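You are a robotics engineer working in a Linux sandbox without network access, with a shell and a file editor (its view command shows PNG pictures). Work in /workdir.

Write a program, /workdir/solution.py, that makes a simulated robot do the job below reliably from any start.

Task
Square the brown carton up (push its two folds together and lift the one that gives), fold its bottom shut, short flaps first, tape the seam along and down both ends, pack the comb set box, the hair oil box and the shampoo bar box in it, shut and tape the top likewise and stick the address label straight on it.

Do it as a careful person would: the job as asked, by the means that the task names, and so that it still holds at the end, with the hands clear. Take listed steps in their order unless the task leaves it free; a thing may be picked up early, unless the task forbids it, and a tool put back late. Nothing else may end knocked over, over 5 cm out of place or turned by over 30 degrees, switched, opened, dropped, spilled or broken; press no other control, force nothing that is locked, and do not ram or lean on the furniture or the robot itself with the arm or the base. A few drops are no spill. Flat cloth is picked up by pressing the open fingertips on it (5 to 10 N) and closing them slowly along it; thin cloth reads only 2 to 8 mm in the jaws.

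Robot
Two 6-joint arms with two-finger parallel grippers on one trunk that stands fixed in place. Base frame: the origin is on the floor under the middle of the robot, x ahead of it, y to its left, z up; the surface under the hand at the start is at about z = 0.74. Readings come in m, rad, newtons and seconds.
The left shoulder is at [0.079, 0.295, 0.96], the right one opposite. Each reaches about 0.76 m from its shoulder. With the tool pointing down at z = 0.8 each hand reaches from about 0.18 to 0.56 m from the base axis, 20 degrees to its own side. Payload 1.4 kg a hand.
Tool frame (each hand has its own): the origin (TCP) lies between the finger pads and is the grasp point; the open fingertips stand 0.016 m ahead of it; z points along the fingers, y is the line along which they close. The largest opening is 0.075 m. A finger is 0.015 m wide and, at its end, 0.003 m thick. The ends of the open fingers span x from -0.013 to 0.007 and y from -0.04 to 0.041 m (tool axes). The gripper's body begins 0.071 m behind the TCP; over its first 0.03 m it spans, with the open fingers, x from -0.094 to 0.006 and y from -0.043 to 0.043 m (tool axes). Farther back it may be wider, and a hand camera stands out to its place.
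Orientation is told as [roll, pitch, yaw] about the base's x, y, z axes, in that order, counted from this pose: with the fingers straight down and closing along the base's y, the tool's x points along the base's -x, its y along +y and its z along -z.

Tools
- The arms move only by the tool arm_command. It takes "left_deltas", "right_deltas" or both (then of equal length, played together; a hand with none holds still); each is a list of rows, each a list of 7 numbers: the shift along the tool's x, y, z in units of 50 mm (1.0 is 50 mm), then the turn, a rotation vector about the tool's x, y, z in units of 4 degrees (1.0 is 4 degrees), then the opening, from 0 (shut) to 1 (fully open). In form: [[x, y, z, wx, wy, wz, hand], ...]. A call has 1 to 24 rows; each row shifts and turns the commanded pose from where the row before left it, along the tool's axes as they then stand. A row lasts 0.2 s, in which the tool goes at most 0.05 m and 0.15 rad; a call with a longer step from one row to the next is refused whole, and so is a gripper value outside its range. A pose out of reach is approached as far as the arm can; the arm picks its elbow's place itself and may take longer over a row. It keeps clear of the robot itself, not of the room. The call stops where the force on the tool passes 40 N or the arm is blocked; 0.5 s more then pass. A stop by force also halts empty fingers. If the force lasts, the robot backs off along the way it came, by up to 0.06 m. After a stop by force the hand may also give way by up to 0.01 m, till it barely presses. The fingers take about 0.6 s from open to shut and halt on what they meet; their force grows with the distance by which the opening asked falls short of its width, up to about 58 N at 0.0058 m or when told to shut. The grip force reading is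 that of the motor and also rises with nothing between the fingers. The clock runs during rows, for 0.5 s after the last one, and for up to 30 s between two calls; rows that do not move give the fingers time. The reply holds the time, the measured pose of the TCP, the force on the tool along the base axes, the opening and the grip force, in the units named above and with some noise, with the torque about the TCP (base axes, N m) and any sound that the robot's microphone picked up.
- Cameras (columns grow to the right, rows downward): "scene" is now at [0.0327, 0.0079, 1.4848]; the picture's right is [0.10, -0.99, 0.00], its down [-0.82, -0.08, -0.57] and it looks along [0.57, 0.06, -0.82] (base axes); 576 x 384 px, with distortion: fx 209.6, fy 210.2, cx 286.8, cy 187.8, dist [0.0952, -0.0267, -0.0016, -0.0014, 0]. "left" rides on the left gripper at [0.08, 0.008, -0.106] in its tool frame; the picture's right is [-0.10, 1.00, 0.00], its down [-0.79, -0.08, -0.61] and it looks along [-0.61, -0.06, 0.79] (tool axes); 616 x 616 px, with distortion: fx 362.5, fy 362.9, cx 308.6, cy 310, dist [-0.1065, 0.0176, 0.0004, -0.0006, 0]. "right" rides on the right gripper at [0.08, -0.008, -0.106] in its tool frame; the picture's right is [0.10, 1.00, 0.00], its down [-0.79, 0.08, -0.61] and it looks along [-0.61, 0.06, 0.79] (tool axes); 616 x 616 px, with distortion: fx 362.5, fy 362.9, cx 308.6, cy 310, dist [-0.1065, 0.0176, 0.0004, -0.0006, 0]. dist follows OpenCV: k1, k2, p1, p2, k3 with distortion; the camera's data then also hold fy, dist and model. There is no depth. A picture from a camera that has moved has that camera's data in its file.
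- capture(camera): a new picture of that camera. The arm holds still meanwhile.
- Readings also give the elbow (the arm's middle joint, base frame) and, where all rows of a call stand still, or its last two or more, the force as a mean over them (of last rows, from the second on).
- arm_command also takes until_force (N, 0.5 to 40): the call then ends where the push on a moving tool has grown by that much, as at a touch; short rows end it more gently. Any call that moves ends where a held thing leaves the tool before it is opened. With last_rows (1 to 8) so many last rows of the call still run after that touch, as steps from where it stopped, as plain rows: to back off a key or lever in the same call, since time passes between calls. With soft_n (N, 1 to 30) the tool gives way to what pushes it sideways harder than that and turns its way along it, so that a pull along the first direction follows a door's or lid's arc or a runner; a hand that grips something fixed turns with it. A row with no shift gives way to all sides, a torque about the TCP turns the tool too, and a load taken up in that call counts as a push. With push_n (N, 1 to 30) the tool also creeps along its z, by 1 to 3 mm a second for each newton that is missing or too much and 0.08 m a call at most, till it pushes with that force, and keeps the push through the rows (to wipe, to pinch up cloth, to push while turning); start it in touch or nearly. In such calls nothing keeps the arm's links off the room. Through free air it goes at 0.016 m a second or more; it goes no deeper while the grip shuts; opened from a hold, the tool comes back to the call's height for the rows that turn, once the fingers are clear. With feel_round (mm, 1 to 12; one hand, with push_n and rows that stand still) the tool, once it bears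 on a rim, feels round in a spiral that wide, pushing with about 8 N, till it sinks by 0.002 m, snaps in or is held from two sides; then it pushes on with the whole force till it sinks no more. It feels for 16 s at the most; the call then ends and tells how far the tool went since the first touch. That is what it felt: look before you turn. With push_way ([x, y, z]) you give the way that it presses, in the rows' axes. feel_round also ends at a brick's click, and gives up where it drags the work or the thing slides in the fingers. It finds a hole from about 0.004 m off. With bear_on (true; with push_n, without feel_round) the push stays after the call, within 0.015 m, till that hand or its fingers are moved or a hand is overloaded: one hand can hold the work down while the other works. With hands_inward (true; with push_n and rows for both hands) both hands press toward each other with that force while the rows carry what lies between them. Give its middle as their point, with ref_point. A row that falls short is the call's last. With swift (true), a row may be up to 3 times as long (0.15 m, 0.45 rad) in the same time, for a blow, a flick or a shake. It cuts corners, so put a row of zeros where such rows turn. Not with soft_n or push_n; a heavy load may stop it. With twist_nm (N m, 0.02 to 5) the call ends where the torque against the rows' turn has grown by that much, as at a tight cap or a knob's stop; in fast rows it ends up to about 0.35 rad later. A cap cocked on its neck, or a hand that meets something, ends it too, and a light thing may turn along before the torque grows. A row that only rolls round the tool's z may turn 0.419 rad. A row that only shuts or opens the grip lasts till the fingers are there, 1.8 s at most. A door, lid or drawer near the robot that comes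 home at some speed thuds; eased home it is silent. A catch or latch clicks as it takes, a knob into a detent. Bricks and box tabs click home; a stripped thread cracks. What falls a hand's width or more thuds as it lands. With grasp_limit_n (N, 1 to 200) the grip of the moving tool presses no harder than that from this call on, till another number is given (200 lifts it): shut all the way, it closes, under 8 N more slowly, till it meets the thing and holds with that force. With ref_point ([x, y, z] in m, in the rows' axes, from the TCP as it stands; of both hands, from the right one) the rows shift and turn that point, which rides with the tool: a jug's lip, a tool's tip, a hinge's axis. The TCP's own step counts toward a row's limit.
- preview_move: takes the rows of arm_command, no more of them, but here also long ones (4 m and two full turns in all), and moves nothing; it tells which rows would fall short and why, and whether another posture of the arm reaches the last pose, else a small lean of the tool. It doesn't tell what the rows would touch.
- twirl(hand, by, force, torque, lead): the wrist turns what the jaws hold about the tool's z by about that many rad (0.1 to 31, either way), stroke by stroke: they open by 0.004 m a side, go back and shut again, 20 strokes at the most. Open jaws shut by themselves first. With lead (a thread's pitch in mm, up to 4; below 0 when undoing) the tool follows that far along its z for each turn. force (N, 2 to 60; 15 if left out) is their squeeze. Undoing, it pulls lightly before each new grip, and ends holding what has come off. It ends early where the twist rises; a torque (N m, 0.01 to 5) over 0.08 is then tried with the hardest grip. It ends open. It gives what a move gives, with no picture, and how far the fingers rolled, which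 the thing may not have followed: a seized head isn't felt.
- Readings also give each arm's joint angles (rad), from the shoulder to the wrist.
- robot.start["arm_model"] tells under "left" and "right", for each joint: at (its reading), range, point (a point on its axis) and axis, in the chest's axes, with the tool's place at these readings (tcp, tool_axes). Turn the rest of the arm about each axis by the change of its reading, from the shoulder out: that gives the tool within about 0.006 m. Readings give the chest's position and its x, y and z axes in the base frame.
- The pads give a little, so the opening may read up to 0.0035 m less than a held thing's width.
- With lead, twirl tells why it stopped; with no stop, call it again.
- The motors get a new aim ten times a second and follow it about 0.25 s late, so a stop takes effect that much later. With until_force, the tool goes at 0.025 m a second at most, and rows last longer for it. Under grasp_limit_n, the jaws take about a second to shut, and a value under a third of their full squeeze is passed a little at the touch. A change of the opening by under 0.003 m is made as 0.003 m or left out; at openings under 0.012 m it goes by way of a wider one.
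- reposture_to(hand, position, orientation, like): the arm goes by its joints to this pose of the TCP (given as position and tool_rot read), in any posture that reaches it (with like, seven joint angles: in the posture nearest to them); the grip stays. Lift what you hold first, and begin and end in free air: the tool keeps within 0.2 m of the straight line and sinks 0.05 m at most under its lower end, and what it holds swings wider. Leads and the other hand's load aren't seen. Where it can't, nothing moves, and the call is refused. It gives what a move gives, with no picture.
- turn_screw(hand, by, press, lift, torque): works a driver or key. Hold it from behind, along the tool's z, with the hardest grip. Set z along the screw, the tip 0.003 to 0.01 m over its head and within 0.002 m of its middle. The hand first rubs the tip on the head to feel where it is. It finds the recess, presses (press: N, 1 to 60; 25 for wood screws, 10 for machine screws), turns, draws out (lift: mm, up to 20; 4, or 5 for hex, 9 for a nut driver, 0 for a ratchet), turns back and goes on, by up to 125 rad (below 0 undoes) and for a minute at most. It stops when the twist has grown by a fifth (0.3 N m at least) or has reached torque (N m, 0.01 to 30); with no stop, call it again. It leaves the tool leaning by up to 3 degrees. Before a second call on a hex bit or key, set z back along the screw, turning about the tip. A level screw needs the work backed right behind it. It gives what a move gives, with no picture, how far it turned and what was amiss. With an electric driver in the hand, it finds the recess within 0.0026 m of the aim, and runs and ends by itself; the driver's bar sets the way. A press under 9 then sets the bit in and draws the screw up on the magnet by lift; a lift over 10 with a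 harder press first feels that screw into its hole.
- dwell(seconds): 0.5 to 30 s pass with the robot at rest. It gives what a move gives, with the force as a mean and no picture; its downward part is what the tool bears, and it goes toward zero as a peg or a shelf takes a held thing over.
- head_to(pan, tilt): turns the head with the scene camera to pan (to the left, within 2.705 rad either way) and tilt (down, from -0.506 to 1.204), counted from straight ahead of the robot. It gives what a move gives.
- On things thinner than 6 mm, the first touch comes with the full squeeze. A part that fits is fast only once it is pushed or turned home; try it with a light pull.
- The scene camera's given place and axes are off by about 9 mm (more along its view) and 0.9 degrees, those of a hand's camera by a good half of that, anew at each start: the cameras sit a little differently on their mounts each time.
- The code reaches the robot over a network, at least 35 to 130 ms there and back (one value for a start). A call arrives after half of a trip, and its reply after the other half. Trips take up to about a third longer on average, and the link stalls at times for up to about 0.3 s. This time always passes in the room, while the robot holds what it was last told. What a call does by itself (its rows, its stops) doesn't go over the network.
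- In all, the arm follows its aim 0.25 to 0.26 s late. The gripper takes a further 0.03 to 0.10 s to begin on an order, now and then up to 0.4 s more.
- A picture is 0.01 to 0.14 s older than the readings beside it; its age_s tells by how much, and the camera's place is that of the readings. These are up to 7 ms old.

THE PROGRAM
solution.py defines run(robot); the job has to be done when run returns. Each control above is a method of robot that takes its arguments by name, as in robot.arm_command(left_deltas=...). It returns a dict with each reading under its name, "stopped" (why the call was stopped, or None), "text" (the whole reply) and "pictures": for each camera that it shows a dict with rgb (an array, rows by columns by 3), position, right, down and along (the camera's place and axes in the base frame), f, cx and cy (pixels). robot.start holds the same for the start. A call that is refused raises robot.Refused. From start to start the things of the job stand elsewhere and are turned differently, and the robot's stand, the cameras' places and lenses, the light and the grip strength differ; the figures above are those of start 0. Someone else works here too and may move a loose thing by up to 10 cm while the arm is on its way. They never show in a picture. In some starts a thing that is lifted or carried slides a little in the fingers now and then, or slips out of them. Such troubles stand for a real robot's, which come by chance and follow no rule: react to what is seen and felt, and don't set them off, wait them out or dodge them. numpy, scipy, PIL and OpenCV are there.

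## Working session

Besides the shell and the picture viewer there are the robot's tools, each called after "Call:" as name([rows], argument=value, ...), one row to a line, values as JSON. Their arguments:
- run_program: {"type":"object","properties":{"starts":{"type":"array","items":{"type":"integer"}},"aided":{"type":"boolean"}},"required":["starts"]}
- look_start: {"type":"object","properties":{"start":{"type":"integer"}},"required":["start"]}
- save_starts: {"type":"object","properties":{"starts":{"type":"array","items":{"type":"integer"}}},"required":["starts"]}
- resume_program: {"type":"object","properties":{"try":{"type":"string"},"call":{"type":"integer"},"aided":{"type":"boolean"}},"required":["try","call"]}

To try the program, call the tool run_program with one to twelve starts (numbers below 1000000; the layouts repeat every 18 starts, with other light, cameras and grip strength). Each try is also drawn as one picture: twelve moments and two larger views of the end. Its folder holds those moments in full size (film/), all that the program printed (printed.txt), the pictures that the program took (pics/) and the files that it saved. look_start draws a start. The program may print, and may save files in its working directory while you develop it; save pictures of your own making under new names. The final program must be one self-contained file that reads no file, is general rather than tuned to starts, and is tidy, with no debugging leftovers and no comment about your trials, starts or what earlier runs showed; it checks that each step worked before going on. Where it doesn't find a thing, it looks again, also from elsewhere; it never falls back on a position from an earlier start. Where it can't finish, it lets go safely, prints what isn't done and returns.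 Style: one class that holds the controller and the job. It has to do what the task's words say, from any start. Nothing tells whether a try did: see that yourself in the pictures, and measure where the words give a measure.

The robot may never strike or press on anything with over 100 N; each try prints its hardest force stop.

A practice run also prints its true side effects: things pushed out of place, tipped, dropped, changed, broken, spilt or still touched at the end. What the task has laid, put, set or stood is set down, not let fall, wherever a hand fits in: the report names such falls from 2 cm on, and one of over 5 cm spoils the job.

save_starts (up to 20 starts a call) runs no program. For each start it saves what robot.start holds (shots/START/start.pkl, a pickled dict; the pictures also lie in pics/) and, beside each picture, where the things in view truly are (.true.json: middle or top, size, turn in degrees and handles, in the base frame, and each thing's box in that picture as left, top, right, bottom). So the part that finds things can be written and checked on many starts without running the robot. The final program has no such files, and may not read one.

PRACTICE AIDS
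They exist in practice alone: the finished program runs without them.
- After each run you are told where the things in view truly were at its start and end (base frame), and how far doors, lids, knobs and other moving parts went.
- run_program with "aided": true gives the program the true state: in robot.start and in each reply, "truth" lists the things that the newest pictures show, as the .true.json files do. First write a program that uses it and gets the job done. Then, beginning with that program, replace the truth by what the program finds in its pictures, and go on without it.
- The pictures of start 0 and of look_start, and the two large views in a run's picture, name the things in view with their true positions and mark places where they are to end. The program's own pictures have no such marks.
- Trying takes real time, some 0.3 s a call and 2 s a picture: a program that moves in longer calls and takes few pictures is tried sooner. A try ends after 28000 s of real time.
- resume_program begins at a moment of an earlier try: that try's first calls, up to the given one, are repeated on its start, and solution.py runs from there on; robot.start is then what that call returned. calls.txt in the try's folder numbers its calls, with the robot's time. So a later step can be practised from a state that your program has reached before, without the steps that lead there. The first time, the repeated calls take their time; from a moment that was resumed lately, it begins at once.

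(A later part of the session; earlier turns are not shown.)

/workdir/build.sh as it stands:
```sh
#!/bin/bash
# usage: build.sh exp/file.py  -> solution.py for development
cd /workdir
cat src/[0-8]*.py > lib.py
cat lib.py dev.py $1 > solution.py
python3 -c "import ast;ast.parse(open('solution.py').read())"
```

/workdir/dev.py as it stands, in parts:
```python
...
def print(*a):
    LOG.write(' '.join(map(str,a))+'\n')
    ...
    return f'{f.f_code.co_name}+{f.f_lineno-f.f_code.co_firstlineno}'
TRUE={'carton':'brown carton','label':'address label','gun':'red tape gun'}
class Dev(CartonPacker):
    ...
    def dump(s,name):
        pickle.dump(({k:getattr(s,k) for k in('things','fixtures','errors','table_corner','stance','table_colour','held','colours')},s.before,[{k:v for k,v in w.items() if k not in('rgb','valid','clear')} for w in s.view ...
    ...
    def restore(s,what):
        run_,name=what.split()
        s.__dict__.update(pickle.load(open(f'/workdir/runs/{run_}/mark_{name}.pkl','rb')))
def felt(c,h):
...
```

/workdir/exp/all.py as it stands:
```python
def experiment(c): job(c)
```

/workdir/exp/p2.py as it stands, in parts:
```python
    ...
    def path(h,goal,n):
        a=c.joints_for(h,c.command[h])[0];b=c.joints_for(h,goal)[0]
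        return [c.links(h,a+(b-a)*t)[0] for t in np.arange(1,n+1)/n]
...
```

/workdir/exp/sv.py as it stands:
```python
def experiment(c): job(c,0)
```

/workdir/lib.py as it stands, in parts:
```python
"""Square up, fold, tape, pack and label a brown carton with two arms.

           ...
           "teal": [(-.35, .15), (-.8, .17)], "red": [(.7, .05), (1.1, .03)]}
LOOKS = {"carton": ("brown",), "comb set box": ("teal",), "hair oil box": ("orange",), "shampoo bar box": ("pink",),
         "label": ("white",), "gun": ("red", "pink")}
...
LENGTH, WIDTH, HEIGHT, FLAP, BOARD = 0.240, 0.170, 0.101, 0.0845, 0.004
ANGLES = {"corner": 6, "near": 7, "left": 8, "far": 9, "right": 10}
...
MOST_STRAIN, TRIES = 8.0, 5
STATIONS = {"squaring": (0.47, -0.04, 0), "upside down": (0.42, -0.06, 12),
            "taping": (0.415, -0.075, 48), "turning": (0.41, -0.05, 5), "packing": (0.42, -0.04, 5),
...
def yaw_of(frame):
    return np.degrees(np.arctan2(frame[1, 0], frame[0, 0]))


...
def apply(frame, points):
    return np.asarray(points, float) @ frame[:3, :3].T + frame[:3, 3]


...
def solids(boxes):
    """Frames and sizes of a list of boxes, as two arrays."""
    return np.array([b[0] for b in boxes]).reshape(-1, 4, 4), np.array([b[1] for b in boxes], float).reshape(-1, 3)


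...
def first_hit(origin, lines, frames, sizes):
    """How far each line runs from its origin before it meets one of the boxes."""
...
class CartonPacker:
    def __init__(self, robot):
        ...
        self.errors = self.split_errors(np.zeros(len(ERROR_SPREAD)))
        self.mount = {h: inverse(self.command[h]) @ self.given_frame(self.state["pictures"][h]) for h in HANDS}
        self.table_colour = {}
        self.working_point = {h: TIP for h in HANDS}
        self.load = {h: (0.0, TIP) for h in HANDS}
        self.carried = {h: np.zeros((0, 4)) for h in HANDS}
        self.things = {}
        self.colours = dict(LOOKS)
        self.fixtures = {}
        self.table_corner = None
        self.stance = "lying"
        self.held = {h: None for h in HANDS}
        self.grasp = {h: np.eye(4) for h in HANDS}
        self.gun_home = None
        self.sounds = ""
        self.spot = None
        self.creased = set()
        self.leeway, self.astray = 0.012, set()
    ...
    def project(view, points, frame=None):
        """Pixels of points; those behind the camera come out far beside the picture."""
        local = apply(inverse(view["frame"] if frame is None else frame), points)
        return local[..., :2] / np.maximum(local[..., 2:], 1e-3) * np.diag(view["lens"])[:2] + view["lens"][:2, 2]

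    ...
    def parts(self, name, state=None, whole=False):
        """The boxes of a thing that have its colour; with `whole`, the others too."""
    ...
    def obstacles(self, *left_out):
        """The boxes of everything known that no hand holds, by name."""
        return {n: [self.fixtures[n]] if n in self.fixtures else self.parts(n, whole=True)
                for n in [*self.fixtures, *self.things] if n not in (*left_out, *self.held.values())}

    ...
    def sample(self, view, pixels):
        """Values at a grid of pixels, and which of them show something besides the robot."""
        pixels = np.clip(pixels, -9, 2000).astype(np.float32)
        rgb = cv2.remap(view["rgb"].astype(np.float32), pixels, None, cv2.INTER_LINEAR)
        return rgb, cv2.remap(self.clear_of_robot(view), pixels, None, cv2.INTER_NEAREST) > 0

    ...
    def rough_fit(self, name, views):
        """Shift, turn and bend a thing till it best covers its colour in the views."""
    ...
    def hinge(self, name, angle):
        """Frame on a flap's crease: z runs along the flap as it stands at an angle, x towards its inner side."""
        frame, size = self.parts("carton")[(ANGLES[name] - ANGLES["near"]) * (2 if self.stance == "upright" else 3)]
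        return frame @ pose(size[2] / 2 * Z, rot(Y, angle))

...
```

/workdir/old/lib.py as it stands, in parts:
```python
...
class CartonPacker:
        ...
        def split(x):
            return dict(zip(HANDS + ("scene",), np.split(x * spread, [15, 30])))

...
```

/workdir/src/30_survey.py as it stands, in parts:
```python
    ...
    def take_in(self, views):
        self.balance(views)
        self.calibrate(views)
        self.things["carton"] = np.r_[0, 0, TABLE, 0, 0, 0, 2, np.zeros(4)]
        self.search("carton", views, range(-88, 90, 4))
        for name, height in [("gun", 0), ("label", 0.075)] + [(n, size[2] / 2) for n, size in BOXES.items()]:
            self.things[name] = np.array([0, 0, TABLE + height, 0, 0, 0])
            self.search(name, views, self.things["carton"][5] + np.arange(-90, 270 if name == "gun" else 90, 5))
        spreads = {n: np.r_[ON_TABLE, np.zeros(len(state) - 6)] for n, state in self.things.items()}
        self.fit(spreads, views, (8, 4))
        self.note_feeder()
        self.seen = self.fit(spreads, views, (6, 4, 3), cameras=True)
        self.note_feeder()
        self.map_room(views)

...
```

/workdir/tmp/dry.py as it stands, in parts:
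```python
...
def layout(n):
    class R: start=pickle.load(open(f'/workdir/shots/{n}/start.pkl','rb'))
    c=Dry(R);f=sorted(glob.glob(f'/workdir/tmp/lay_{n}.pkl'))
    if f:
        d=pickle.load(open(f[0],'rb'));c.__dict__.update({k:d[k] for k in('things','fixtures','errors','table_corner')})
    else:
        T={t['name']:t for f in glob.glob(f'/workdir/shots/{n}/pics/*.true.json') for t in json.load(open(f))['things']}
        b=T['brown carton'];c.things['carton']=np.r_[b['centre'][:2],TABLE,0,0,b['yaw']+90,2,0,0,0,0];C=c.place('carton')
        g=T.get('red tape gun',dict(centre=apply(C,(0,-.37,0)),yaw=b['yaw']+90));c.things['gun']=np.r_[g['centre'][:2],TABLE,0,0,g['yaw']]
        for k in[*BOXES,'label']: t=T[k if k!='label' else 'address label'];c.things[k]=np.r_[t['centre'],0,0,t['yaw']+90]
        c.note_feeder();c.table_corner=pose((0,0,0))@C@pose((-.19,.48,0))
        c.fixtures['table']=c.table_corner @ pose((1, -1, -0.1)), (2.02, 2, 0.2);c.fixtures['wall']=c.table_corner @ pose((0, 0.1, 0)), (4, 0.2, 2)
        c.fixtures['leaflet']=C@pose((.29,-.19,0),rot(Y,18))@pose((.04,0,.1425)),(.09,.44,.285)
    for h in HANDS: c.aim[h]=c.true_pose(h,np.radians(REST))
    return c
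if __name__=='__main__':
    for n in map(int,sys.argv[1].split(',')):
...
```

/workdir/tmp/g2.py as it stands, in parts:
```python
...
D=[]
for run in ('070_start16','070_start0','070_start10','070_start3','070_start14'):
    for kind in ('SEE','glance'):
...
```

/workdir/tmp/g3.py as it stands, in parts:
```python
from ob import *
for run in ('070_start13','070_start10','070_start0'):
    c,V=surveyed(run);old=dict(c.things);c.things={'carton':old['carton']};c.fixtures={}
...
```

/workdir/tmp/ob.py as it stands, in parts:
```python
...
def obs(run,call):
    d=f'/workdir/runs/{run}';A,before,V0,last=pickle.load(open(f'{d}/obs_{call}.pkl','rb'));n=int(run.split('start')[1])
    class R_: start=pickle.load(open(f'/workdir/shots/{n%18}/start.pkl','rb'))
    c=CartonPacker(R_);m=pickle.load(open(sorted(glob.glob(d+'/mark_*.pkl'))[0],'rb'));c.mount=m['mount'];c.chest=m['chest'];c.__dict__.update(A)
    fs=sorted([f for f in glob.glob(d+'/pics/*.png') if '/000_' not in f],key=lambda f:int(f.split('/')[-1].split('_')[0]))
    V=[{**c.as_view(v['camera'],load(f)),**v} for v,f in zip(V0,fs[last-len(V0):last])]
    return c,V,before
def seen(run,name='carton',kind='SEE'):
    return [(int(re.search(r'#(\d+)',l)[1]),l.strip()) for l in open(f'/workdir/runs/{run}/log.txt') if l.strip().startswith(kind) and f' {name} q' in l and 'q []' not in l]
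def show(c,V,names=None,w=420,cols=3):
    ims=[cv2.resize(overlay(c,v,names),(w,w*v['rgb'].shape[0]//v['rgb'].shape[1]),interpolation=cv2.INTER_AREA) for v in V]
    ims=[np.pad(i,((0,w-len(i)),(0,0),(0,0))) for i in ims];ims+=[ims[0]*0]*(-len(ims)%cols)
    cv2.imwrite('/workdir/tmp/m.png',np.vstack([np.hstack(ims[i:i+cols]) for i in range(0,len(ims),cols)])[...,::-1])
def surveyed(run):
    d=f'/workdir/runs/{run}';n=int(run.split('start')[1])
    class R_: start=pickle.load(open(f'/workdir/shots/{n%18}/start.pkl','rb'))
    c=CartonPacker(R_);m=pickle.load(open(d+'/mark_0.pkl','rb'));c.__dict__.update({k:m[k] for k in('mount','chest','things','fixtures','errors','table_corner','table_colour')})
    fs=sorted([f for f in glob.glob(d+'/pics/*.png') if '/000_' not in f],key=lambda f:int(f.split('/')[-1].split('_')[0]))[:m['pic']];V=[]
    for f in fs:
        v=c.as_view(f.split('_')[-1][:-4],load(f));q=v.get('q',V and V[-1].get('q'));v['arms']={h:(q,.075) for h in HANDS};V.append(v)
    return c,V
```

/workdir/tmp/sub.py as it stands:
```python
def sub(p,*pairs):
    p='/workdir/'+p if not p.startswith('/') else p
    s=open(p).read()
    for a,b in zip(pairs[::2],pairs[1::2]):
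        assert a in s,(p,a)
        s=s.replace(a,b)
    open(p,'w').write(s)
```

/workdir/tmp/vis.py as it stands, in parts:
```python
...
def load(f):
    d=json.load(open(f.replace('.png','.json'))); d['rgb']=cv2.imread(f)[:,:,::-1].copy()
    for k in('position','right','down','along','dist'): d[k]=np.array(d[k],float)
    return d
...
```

```bash
cd /workdir
cat > tmp/mklay.py <<'E'
import pickle,glob,sys,re
sys.path.insert(0,'/workdir')
from lib import *
for d in sorted(glob.glob('/workdir/runs/07[03]_start*')):
    n=int(d.split('start')[1]);m=pickle.load(open(d+'/mark_0.pkl','rb'))
    pickle.dump({k:m[k] for k in('things','fixtures','errors','table_corner')},open(f'/workdir/tmp/lay_{n}.pkl','wb'))
    T=m['truth'];N={'carton':'brown carton','label':'address label','gun':'red tape gun'}
    off=[f"{k[:4]}{np.round((v[:2]-T[N.get(k,k)]['centre'][:2])*1e3).astype(int).tolist()}".replace(' ','') for k,v in m['things'].items() if N.get(k,k) in T and k in('carton','gun','label','comb set box')]
    print(n,min(round(q[0],2) for q in m['seen'].values()),np.round(m['leaflet'],2),'corner',m['table_corner'][:2,3].round(2),round(yaw_of(m['table_corner'])),*off,[k for k in m['fixtures'] if 'cloth' in k] and [np.round(v[0][:2,3],2).tolist() for k,v in m['fixtures'].items() if 'cloth' in k])
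E
python3 tmp/mklay.py
```

```text
0 0.71 [ 0.47  0.75 -0.21 12.  ] corner [0.26 0.43] 0 cart[-4,-4] gun[-7,-4] labe[-2,-2] comb[-3,-1] [[0.55, -0.72]]
10 0.78 [ 0.52  0.6  -0.21  1.  ] corner [0.18 0.48] -1 cart[-4,1] gun[-8,0] labe[-2,2] comb[-2,3] [[0.45, -0.69]]
13 0.63 [ 0.54  0.62 -0.23  5.  ] corner [0.18 0.44] -3 cart[-5,-2] gun[-7,-1] labe[-3,0] comb[-3,1] [[0.38, -0.72]]
14 0.81 [ 0.39  0.7  -0.13  0.  ] corner [0.26 0.43] 0 cart[-3,0] gun[-5,0] labe[-4,3] comb[-4,1] [[0.56, -0.72]]
16 0.81 [ 0.47  0.72 -0.28 12.  ] corner [0.22 0.43] 0 cart[1,-1] gun[1,0] labe[-1,2] comb[-2,1] [[0.51, -0.72]]
3 0.79 [ 0.32  0.71 -0.13  0.  ] corner [0.26 0.43] 0 cart[-2,-1] gun[-6,-2] labe[-1,1] comb[-1,1] [[0.55, -0.73]]
1 0.74 [ 0.5   0.68 -0.14 -6.  ] corner [0.22 0.48] 0 cart[-3,1] gun[-6,1] labe[-2,4] comb[-3,3] [[0.52, -0.69]]
11 0.75 [ 0.55  0.67 -0.19 -6.  ] corner [0.17 0.43] 0 cart[-1,0] gun[-4,0] labe[0,2] comb[-2,1] [[0.45, -0.72]]
12 0.79 [  0.25   0.71  -0.07 -10.  ] corner [0.26 0.48] 0 cart[-1,1] gun[-3,0] labe[-2,4] comb[-3,3] [[0.57, -0.7]]
15 0.68 [ 0.45  0.63 -0.07 -8.  ] corner [0.17 0.48] 0 cart[-2,1] gun[-2,0] labe[-1,3] comb[-2,2] [[0.45, -0.69]]
2 0.82 [  0.55   0.75  -0.13 -16.  ] corner [0.26 0.48] 0 cart[-3,5] gun[-5,4] labe[-2,7] comb[-4,6] [[0.56, -0.7]]
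5 0.74 [ 0.46  0.74 -0.29 18.  ] corner [0.22 0.43] 0 cart[-3,2] gun[-5,2] labe[-3,4] comb[-4,3] [[0.5, -0.71]]
6 0.31 [ 0.5   0.77 -0.19 -6.  ] corner [0.31 0.48] 0 cart[-3,2] gun[-5,3] labe[-2,5] comb[-3,5] [[0.62, -0.7]]
7 0.85 [ 0.51  0.82 -0.12 -5.  ] corner [0.3  0.43] 1 cart[-6,2] gun[-6,4] labe[-7,4] comb[-7,4] [[0.61, -0.72]]
8 0.73 [ 0.43  0.62 -0.13  2.  ] corner [0.17 0.53] 0 cart[-3,-2] gun[-5,-2] labe[-2,-1] comb[-2,0] [[0.47, -0.66]]
9 0.77 [  0.51   0.72  -0.2  -18.  ] corner [0.22 0.43] 0 cart[-2,0] gun[-6,0] labe[0,1] comb[-2,3] [[0.5, -0.72]]
```

```bash
cd /workdir && head -1 runs/073_start6/log.txt; cd tmp && cat > g4.py <<'E'
from ob import *
c,V=surveyed('073_start6')
print({k:v[[0,1,5]].round(3) for k,v in c.things.items()})
show(c,[V[i] for i in (0,3,8,12,16,21)],w=400)
E
python3 g4.py
```

```text
{'carton': 0.95, 'gun': 0.86, 'label': 0.96, 'comb set box': 0.92, 'hair oil box': 0.31, 'shampoo bar box': 0.84} [ 0.5   0.77 -0.19 -6.  ] ['feeder', 'table', 'wall', 'leaflet', 'cloth 4']
{'carton': array([0.485, 0.014, 8.183]), 'gun': array([ 0.503, -0.37 , 11.382]), 'label': array([  0.659,   0.271, -13.777]), 'comb set box': array([0.364, 0.28 , 5.908]), 'hair oil box': array([0.457, 0.246, 8.353]), 'shampoo bar box': array([ 0.558,  0.234, -4.684])}
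```

View /workdir/tmp/m.png

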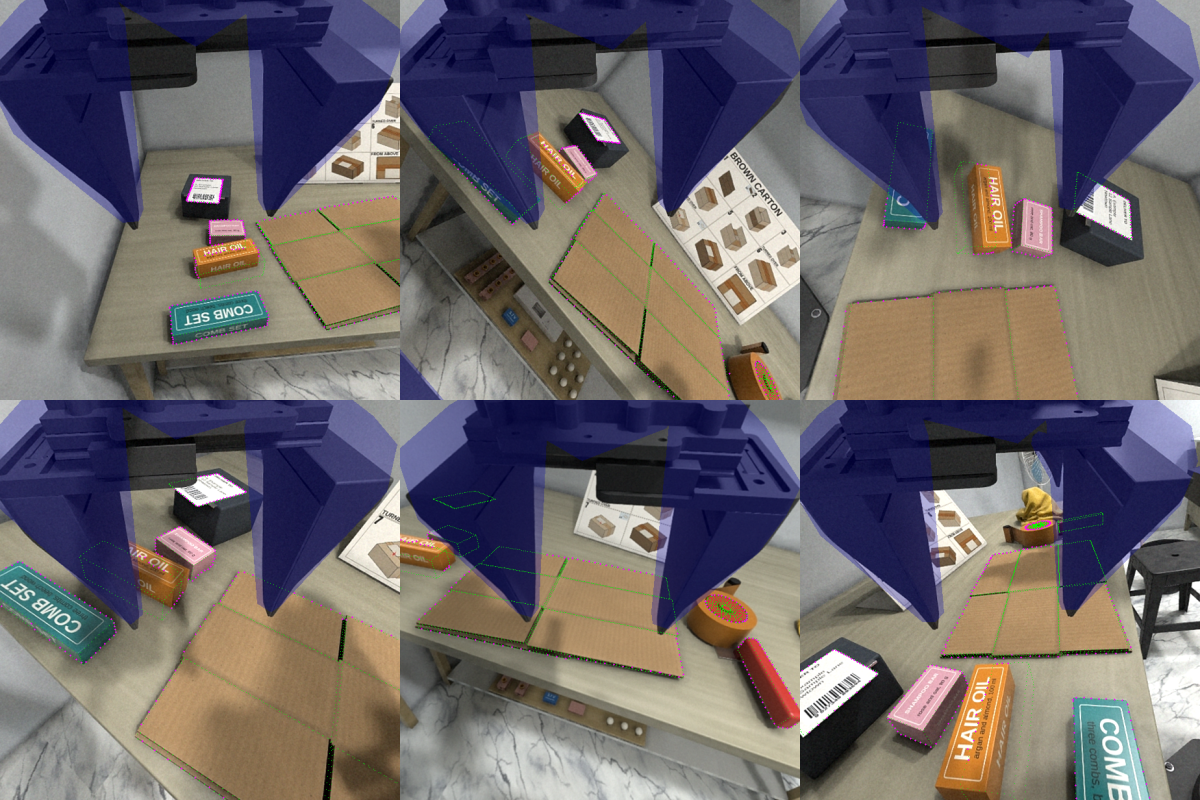

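```bash
cd /workdir && python3 - <<'E'
import sys;sys.path.insert(0,'tmp')
from sub import sub
sub('src/30_survey.py','''270 if name == "gun" else 90, 5))
''','''270 if name == "gun" else 90, 5))
            self.rough_fit(name, views[::3])
''')
E
./build.sh exp/all.py; cd tmp && cat > g5.py <<'E'
from ob import *
import time
def truth(l,c):
    d={k:float(v) for k,v in re.findall(r'\b([bflr][bt])=(-?\d+)',l)}
    ks=('fb','lb','bb','rb') if c.stance=='upside down' else ('bt','lt','ft','rt')
    return np.array([d.get(k,0) for k in ks])
def edge_scores(c,name,V,angles):
    """mean contrast across the flap's free edges"""
    k=(ANGLES[name]-7)*(2 if c.stance=='upright' else 3)+1;P=c.parts('carton');span=P[k][1][1]
    others=solids(P[:k]+P[k+1:]+sum(c.obstacles('carton').values(),[]))
    local=np.array([(0,y*span,FLAP) for y in np.linspace(-.45,.45,14)]+[(0,s*span/2,z) for s in(-1,1) for z in(.045,.06,.075)]);along=np.array([Y]*14+[Z]*6)
    H=[c.hinge(name,a) for a in angles]
    pts=np.vstack([apply(h,local) for h in H]);nxt=np.vstack([apply(h,local+.004*along) for h in H]);S=0;N=0
    for v in V:
        px=c.project(v,pts);t=c.project(v,nxt)-px;n=t[:,::-1]*(1,-1)/(np.linalg.norm(t,axis=1,keepdims=True)+1e-9)
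        o=v['frame'][:3,3];d=np.linalg.norm(pts-o,axis=1)
        r=1 if v['camera']=='scene' else 3
        rgb,clear=c.sample(v,px[:,None]+np.arange(-r-1,r+2)[:,None]*n[:,None])
        vis=clear.all(1)&(first_hit(o,(pts-o)/d[:,None],*others)>d-.01)
        L=np.log(rgb.sum(2)+30);g=np.abs(L[:,2:]-L[:,:-2]).max(1)
        S=S+(vis*(np.minimum(g,CAP)/CAP-BASE)).reshape(len(angles),-1).sum(1);N=N+vis.reshape(len(angles),-1).sum(1)
    return S,N
CAP,BASE=.2,.4
if __name__=='__main__':
  A=np.arange(-20,113,2.);out=[]
  for run in ('070_start16','070_start0','070_start10','070_start3','070_start14','072_start13'):
    last=None
    for call,l in seen(run):
        if 'TRUE' not in l: continue
        try: c,V,before=obs(run,call)
        except Exception as e: continue
        if c.stance=='lying': continue
        T=truth(l,c);key=(tuple((T/4).round()),round(c.things['carton'][5]/5))
        if key==last: continue
        last=key;got=c.things['carton'][7:].copy();c.things['carton'][7:]=T
        row=[]
        for i,name in enumerate(('near','left','far','right')):
            S,N=edge_scores(c,name,V,A);j=S.argmax();near=np.abs(A-T[i])<=6
            out.append((T[i],got[i],A[j],S[near].max(),S[np.abs(A-T[i])>14].max()))
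            row.append(f"{T[i]:3.0f}/{got[i]:3.0f}/{A[j]:3.0f} {out[-1][3]:4.1f}|{out[-1][4]:4.1f}")
        if max(max(abs(o[0]-o[1]),abs(o[0]-o[2])) for o in out[-4:])>12: print(run[4:],call,f"{c.things['carton'][5]:3.0f}",'   '.join(row))
  o=np.array(out);print(len(o),'silhouette bad',(abs(o[:,0]-o[:,1])>12).sum(),'edge bad',(abs(o[:,0]-o[:,2])>12).sum(),'open only',((abs(o[:,0]-o[:,2])>12)&(o[:,0]<80)).sum())
E
python3 g5.py
```

```text
start16 487  44  90/115/ 94  4.2| 3.9    98/ 92/110  0.5| 3.9    90/104/ 72 -2.6| 8.6    99/ 92/ 92  1.2|-1.0
start16 510  13   1/ 45/  2 32.7| 5.8     0/  1/ -2 32.0| 5.7     1/ -0/  0 27.3|14.3     0/ -0/ -4 25.8|15.6
start16 642   4   1/ 46/  4 31.5|18.7    -2/  2/ -2 27.7| 4.7     1/  2/  4 29.5|12.7     0/  1/ -2 25.4|17.0
start16 670   4   1/  2/  2 32.8|14.5    22/ 25/ -2 16.2|17.0     1/  3/ -2 28.6|10.8     0/  1/ -2 25.2|17.5
start16 699   5   1/  2/  0 33.7|14.5    22/ 24/  0 15.1|17.9     1/  3/  0 26.9|12.3    22/ 24/ 20 22.3|12.3
start16 741   4  45/ 48/ 52 16.7| 5.2    99/ 96/  0 11.2|13.1     0/  3/  4 28.1|12.7    89/ 92/ 88 11.4| 8.4
start0 300  15  54/ 52/ 54 13.3| 1.9    99/ 94/ 86 12.9|11.6    42/ 41/ 44 33.5|13.5    99/ 94/100 10.3| 7.5
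start0 321  43  54/ 83/ 54 27.1|15.0    99/ 95/ 86 11.0|10.0    42/ 43/ 44 31.0|21.3    99/ 81/112 10.9| 7.6
start0 373  42  54/ 89/ 56 28.1|15.7    99/ 95/ 94 12.8|11.0    42/ 43/ 42 31.1|21.5    99/ 82/112 10.7| 7.1
start10 385  47  90/120/ 94  8.1| 6.4   101/ 92/110 -0.1| 2.8    90/ 97/ 70  2.2|12.8    98/ 93/ 40  1.0| 5.5
start10 409  -4   1/ 42/  4 31.8| 8.5     0/  2/ -2 23.9| 7.1     1/  3/  0 27.4|11.0     0/ -1/  0 26.4|11.9
172 silhouette bad 10 edge bad 10 open only 2
```

```bash
cd /workdir; ls; wc src/*
```

```text
b.sh
build.sh
dev.py
exp
l.sh
lib.py
log.txt
old
p.sh
pics
runs
shots
solution.py
src
start0
steps.py
tmp
v.sh
  256  1651 11568 src/00_head.py
  229  1430 12297 src/10_motion.py
   71   439  3999 src/15_travel.py
  126   723  7406 src/20_calib.py
  249  1759 14810 src/25_things.py
   63   451  4050 src/30_survey.py
   94   535  4749 src/35_look.py
  110   618  5789 src/38_plan.py
  175  1177  9929 src/40_square.py
   82   538  4436 src/45_flaps.py
  109   527  5546 src/50_tape.py
  118   621  5786 src/55_pack.py
  151   565  6743 src/60_job.py
 1833 11034 97108 total
```

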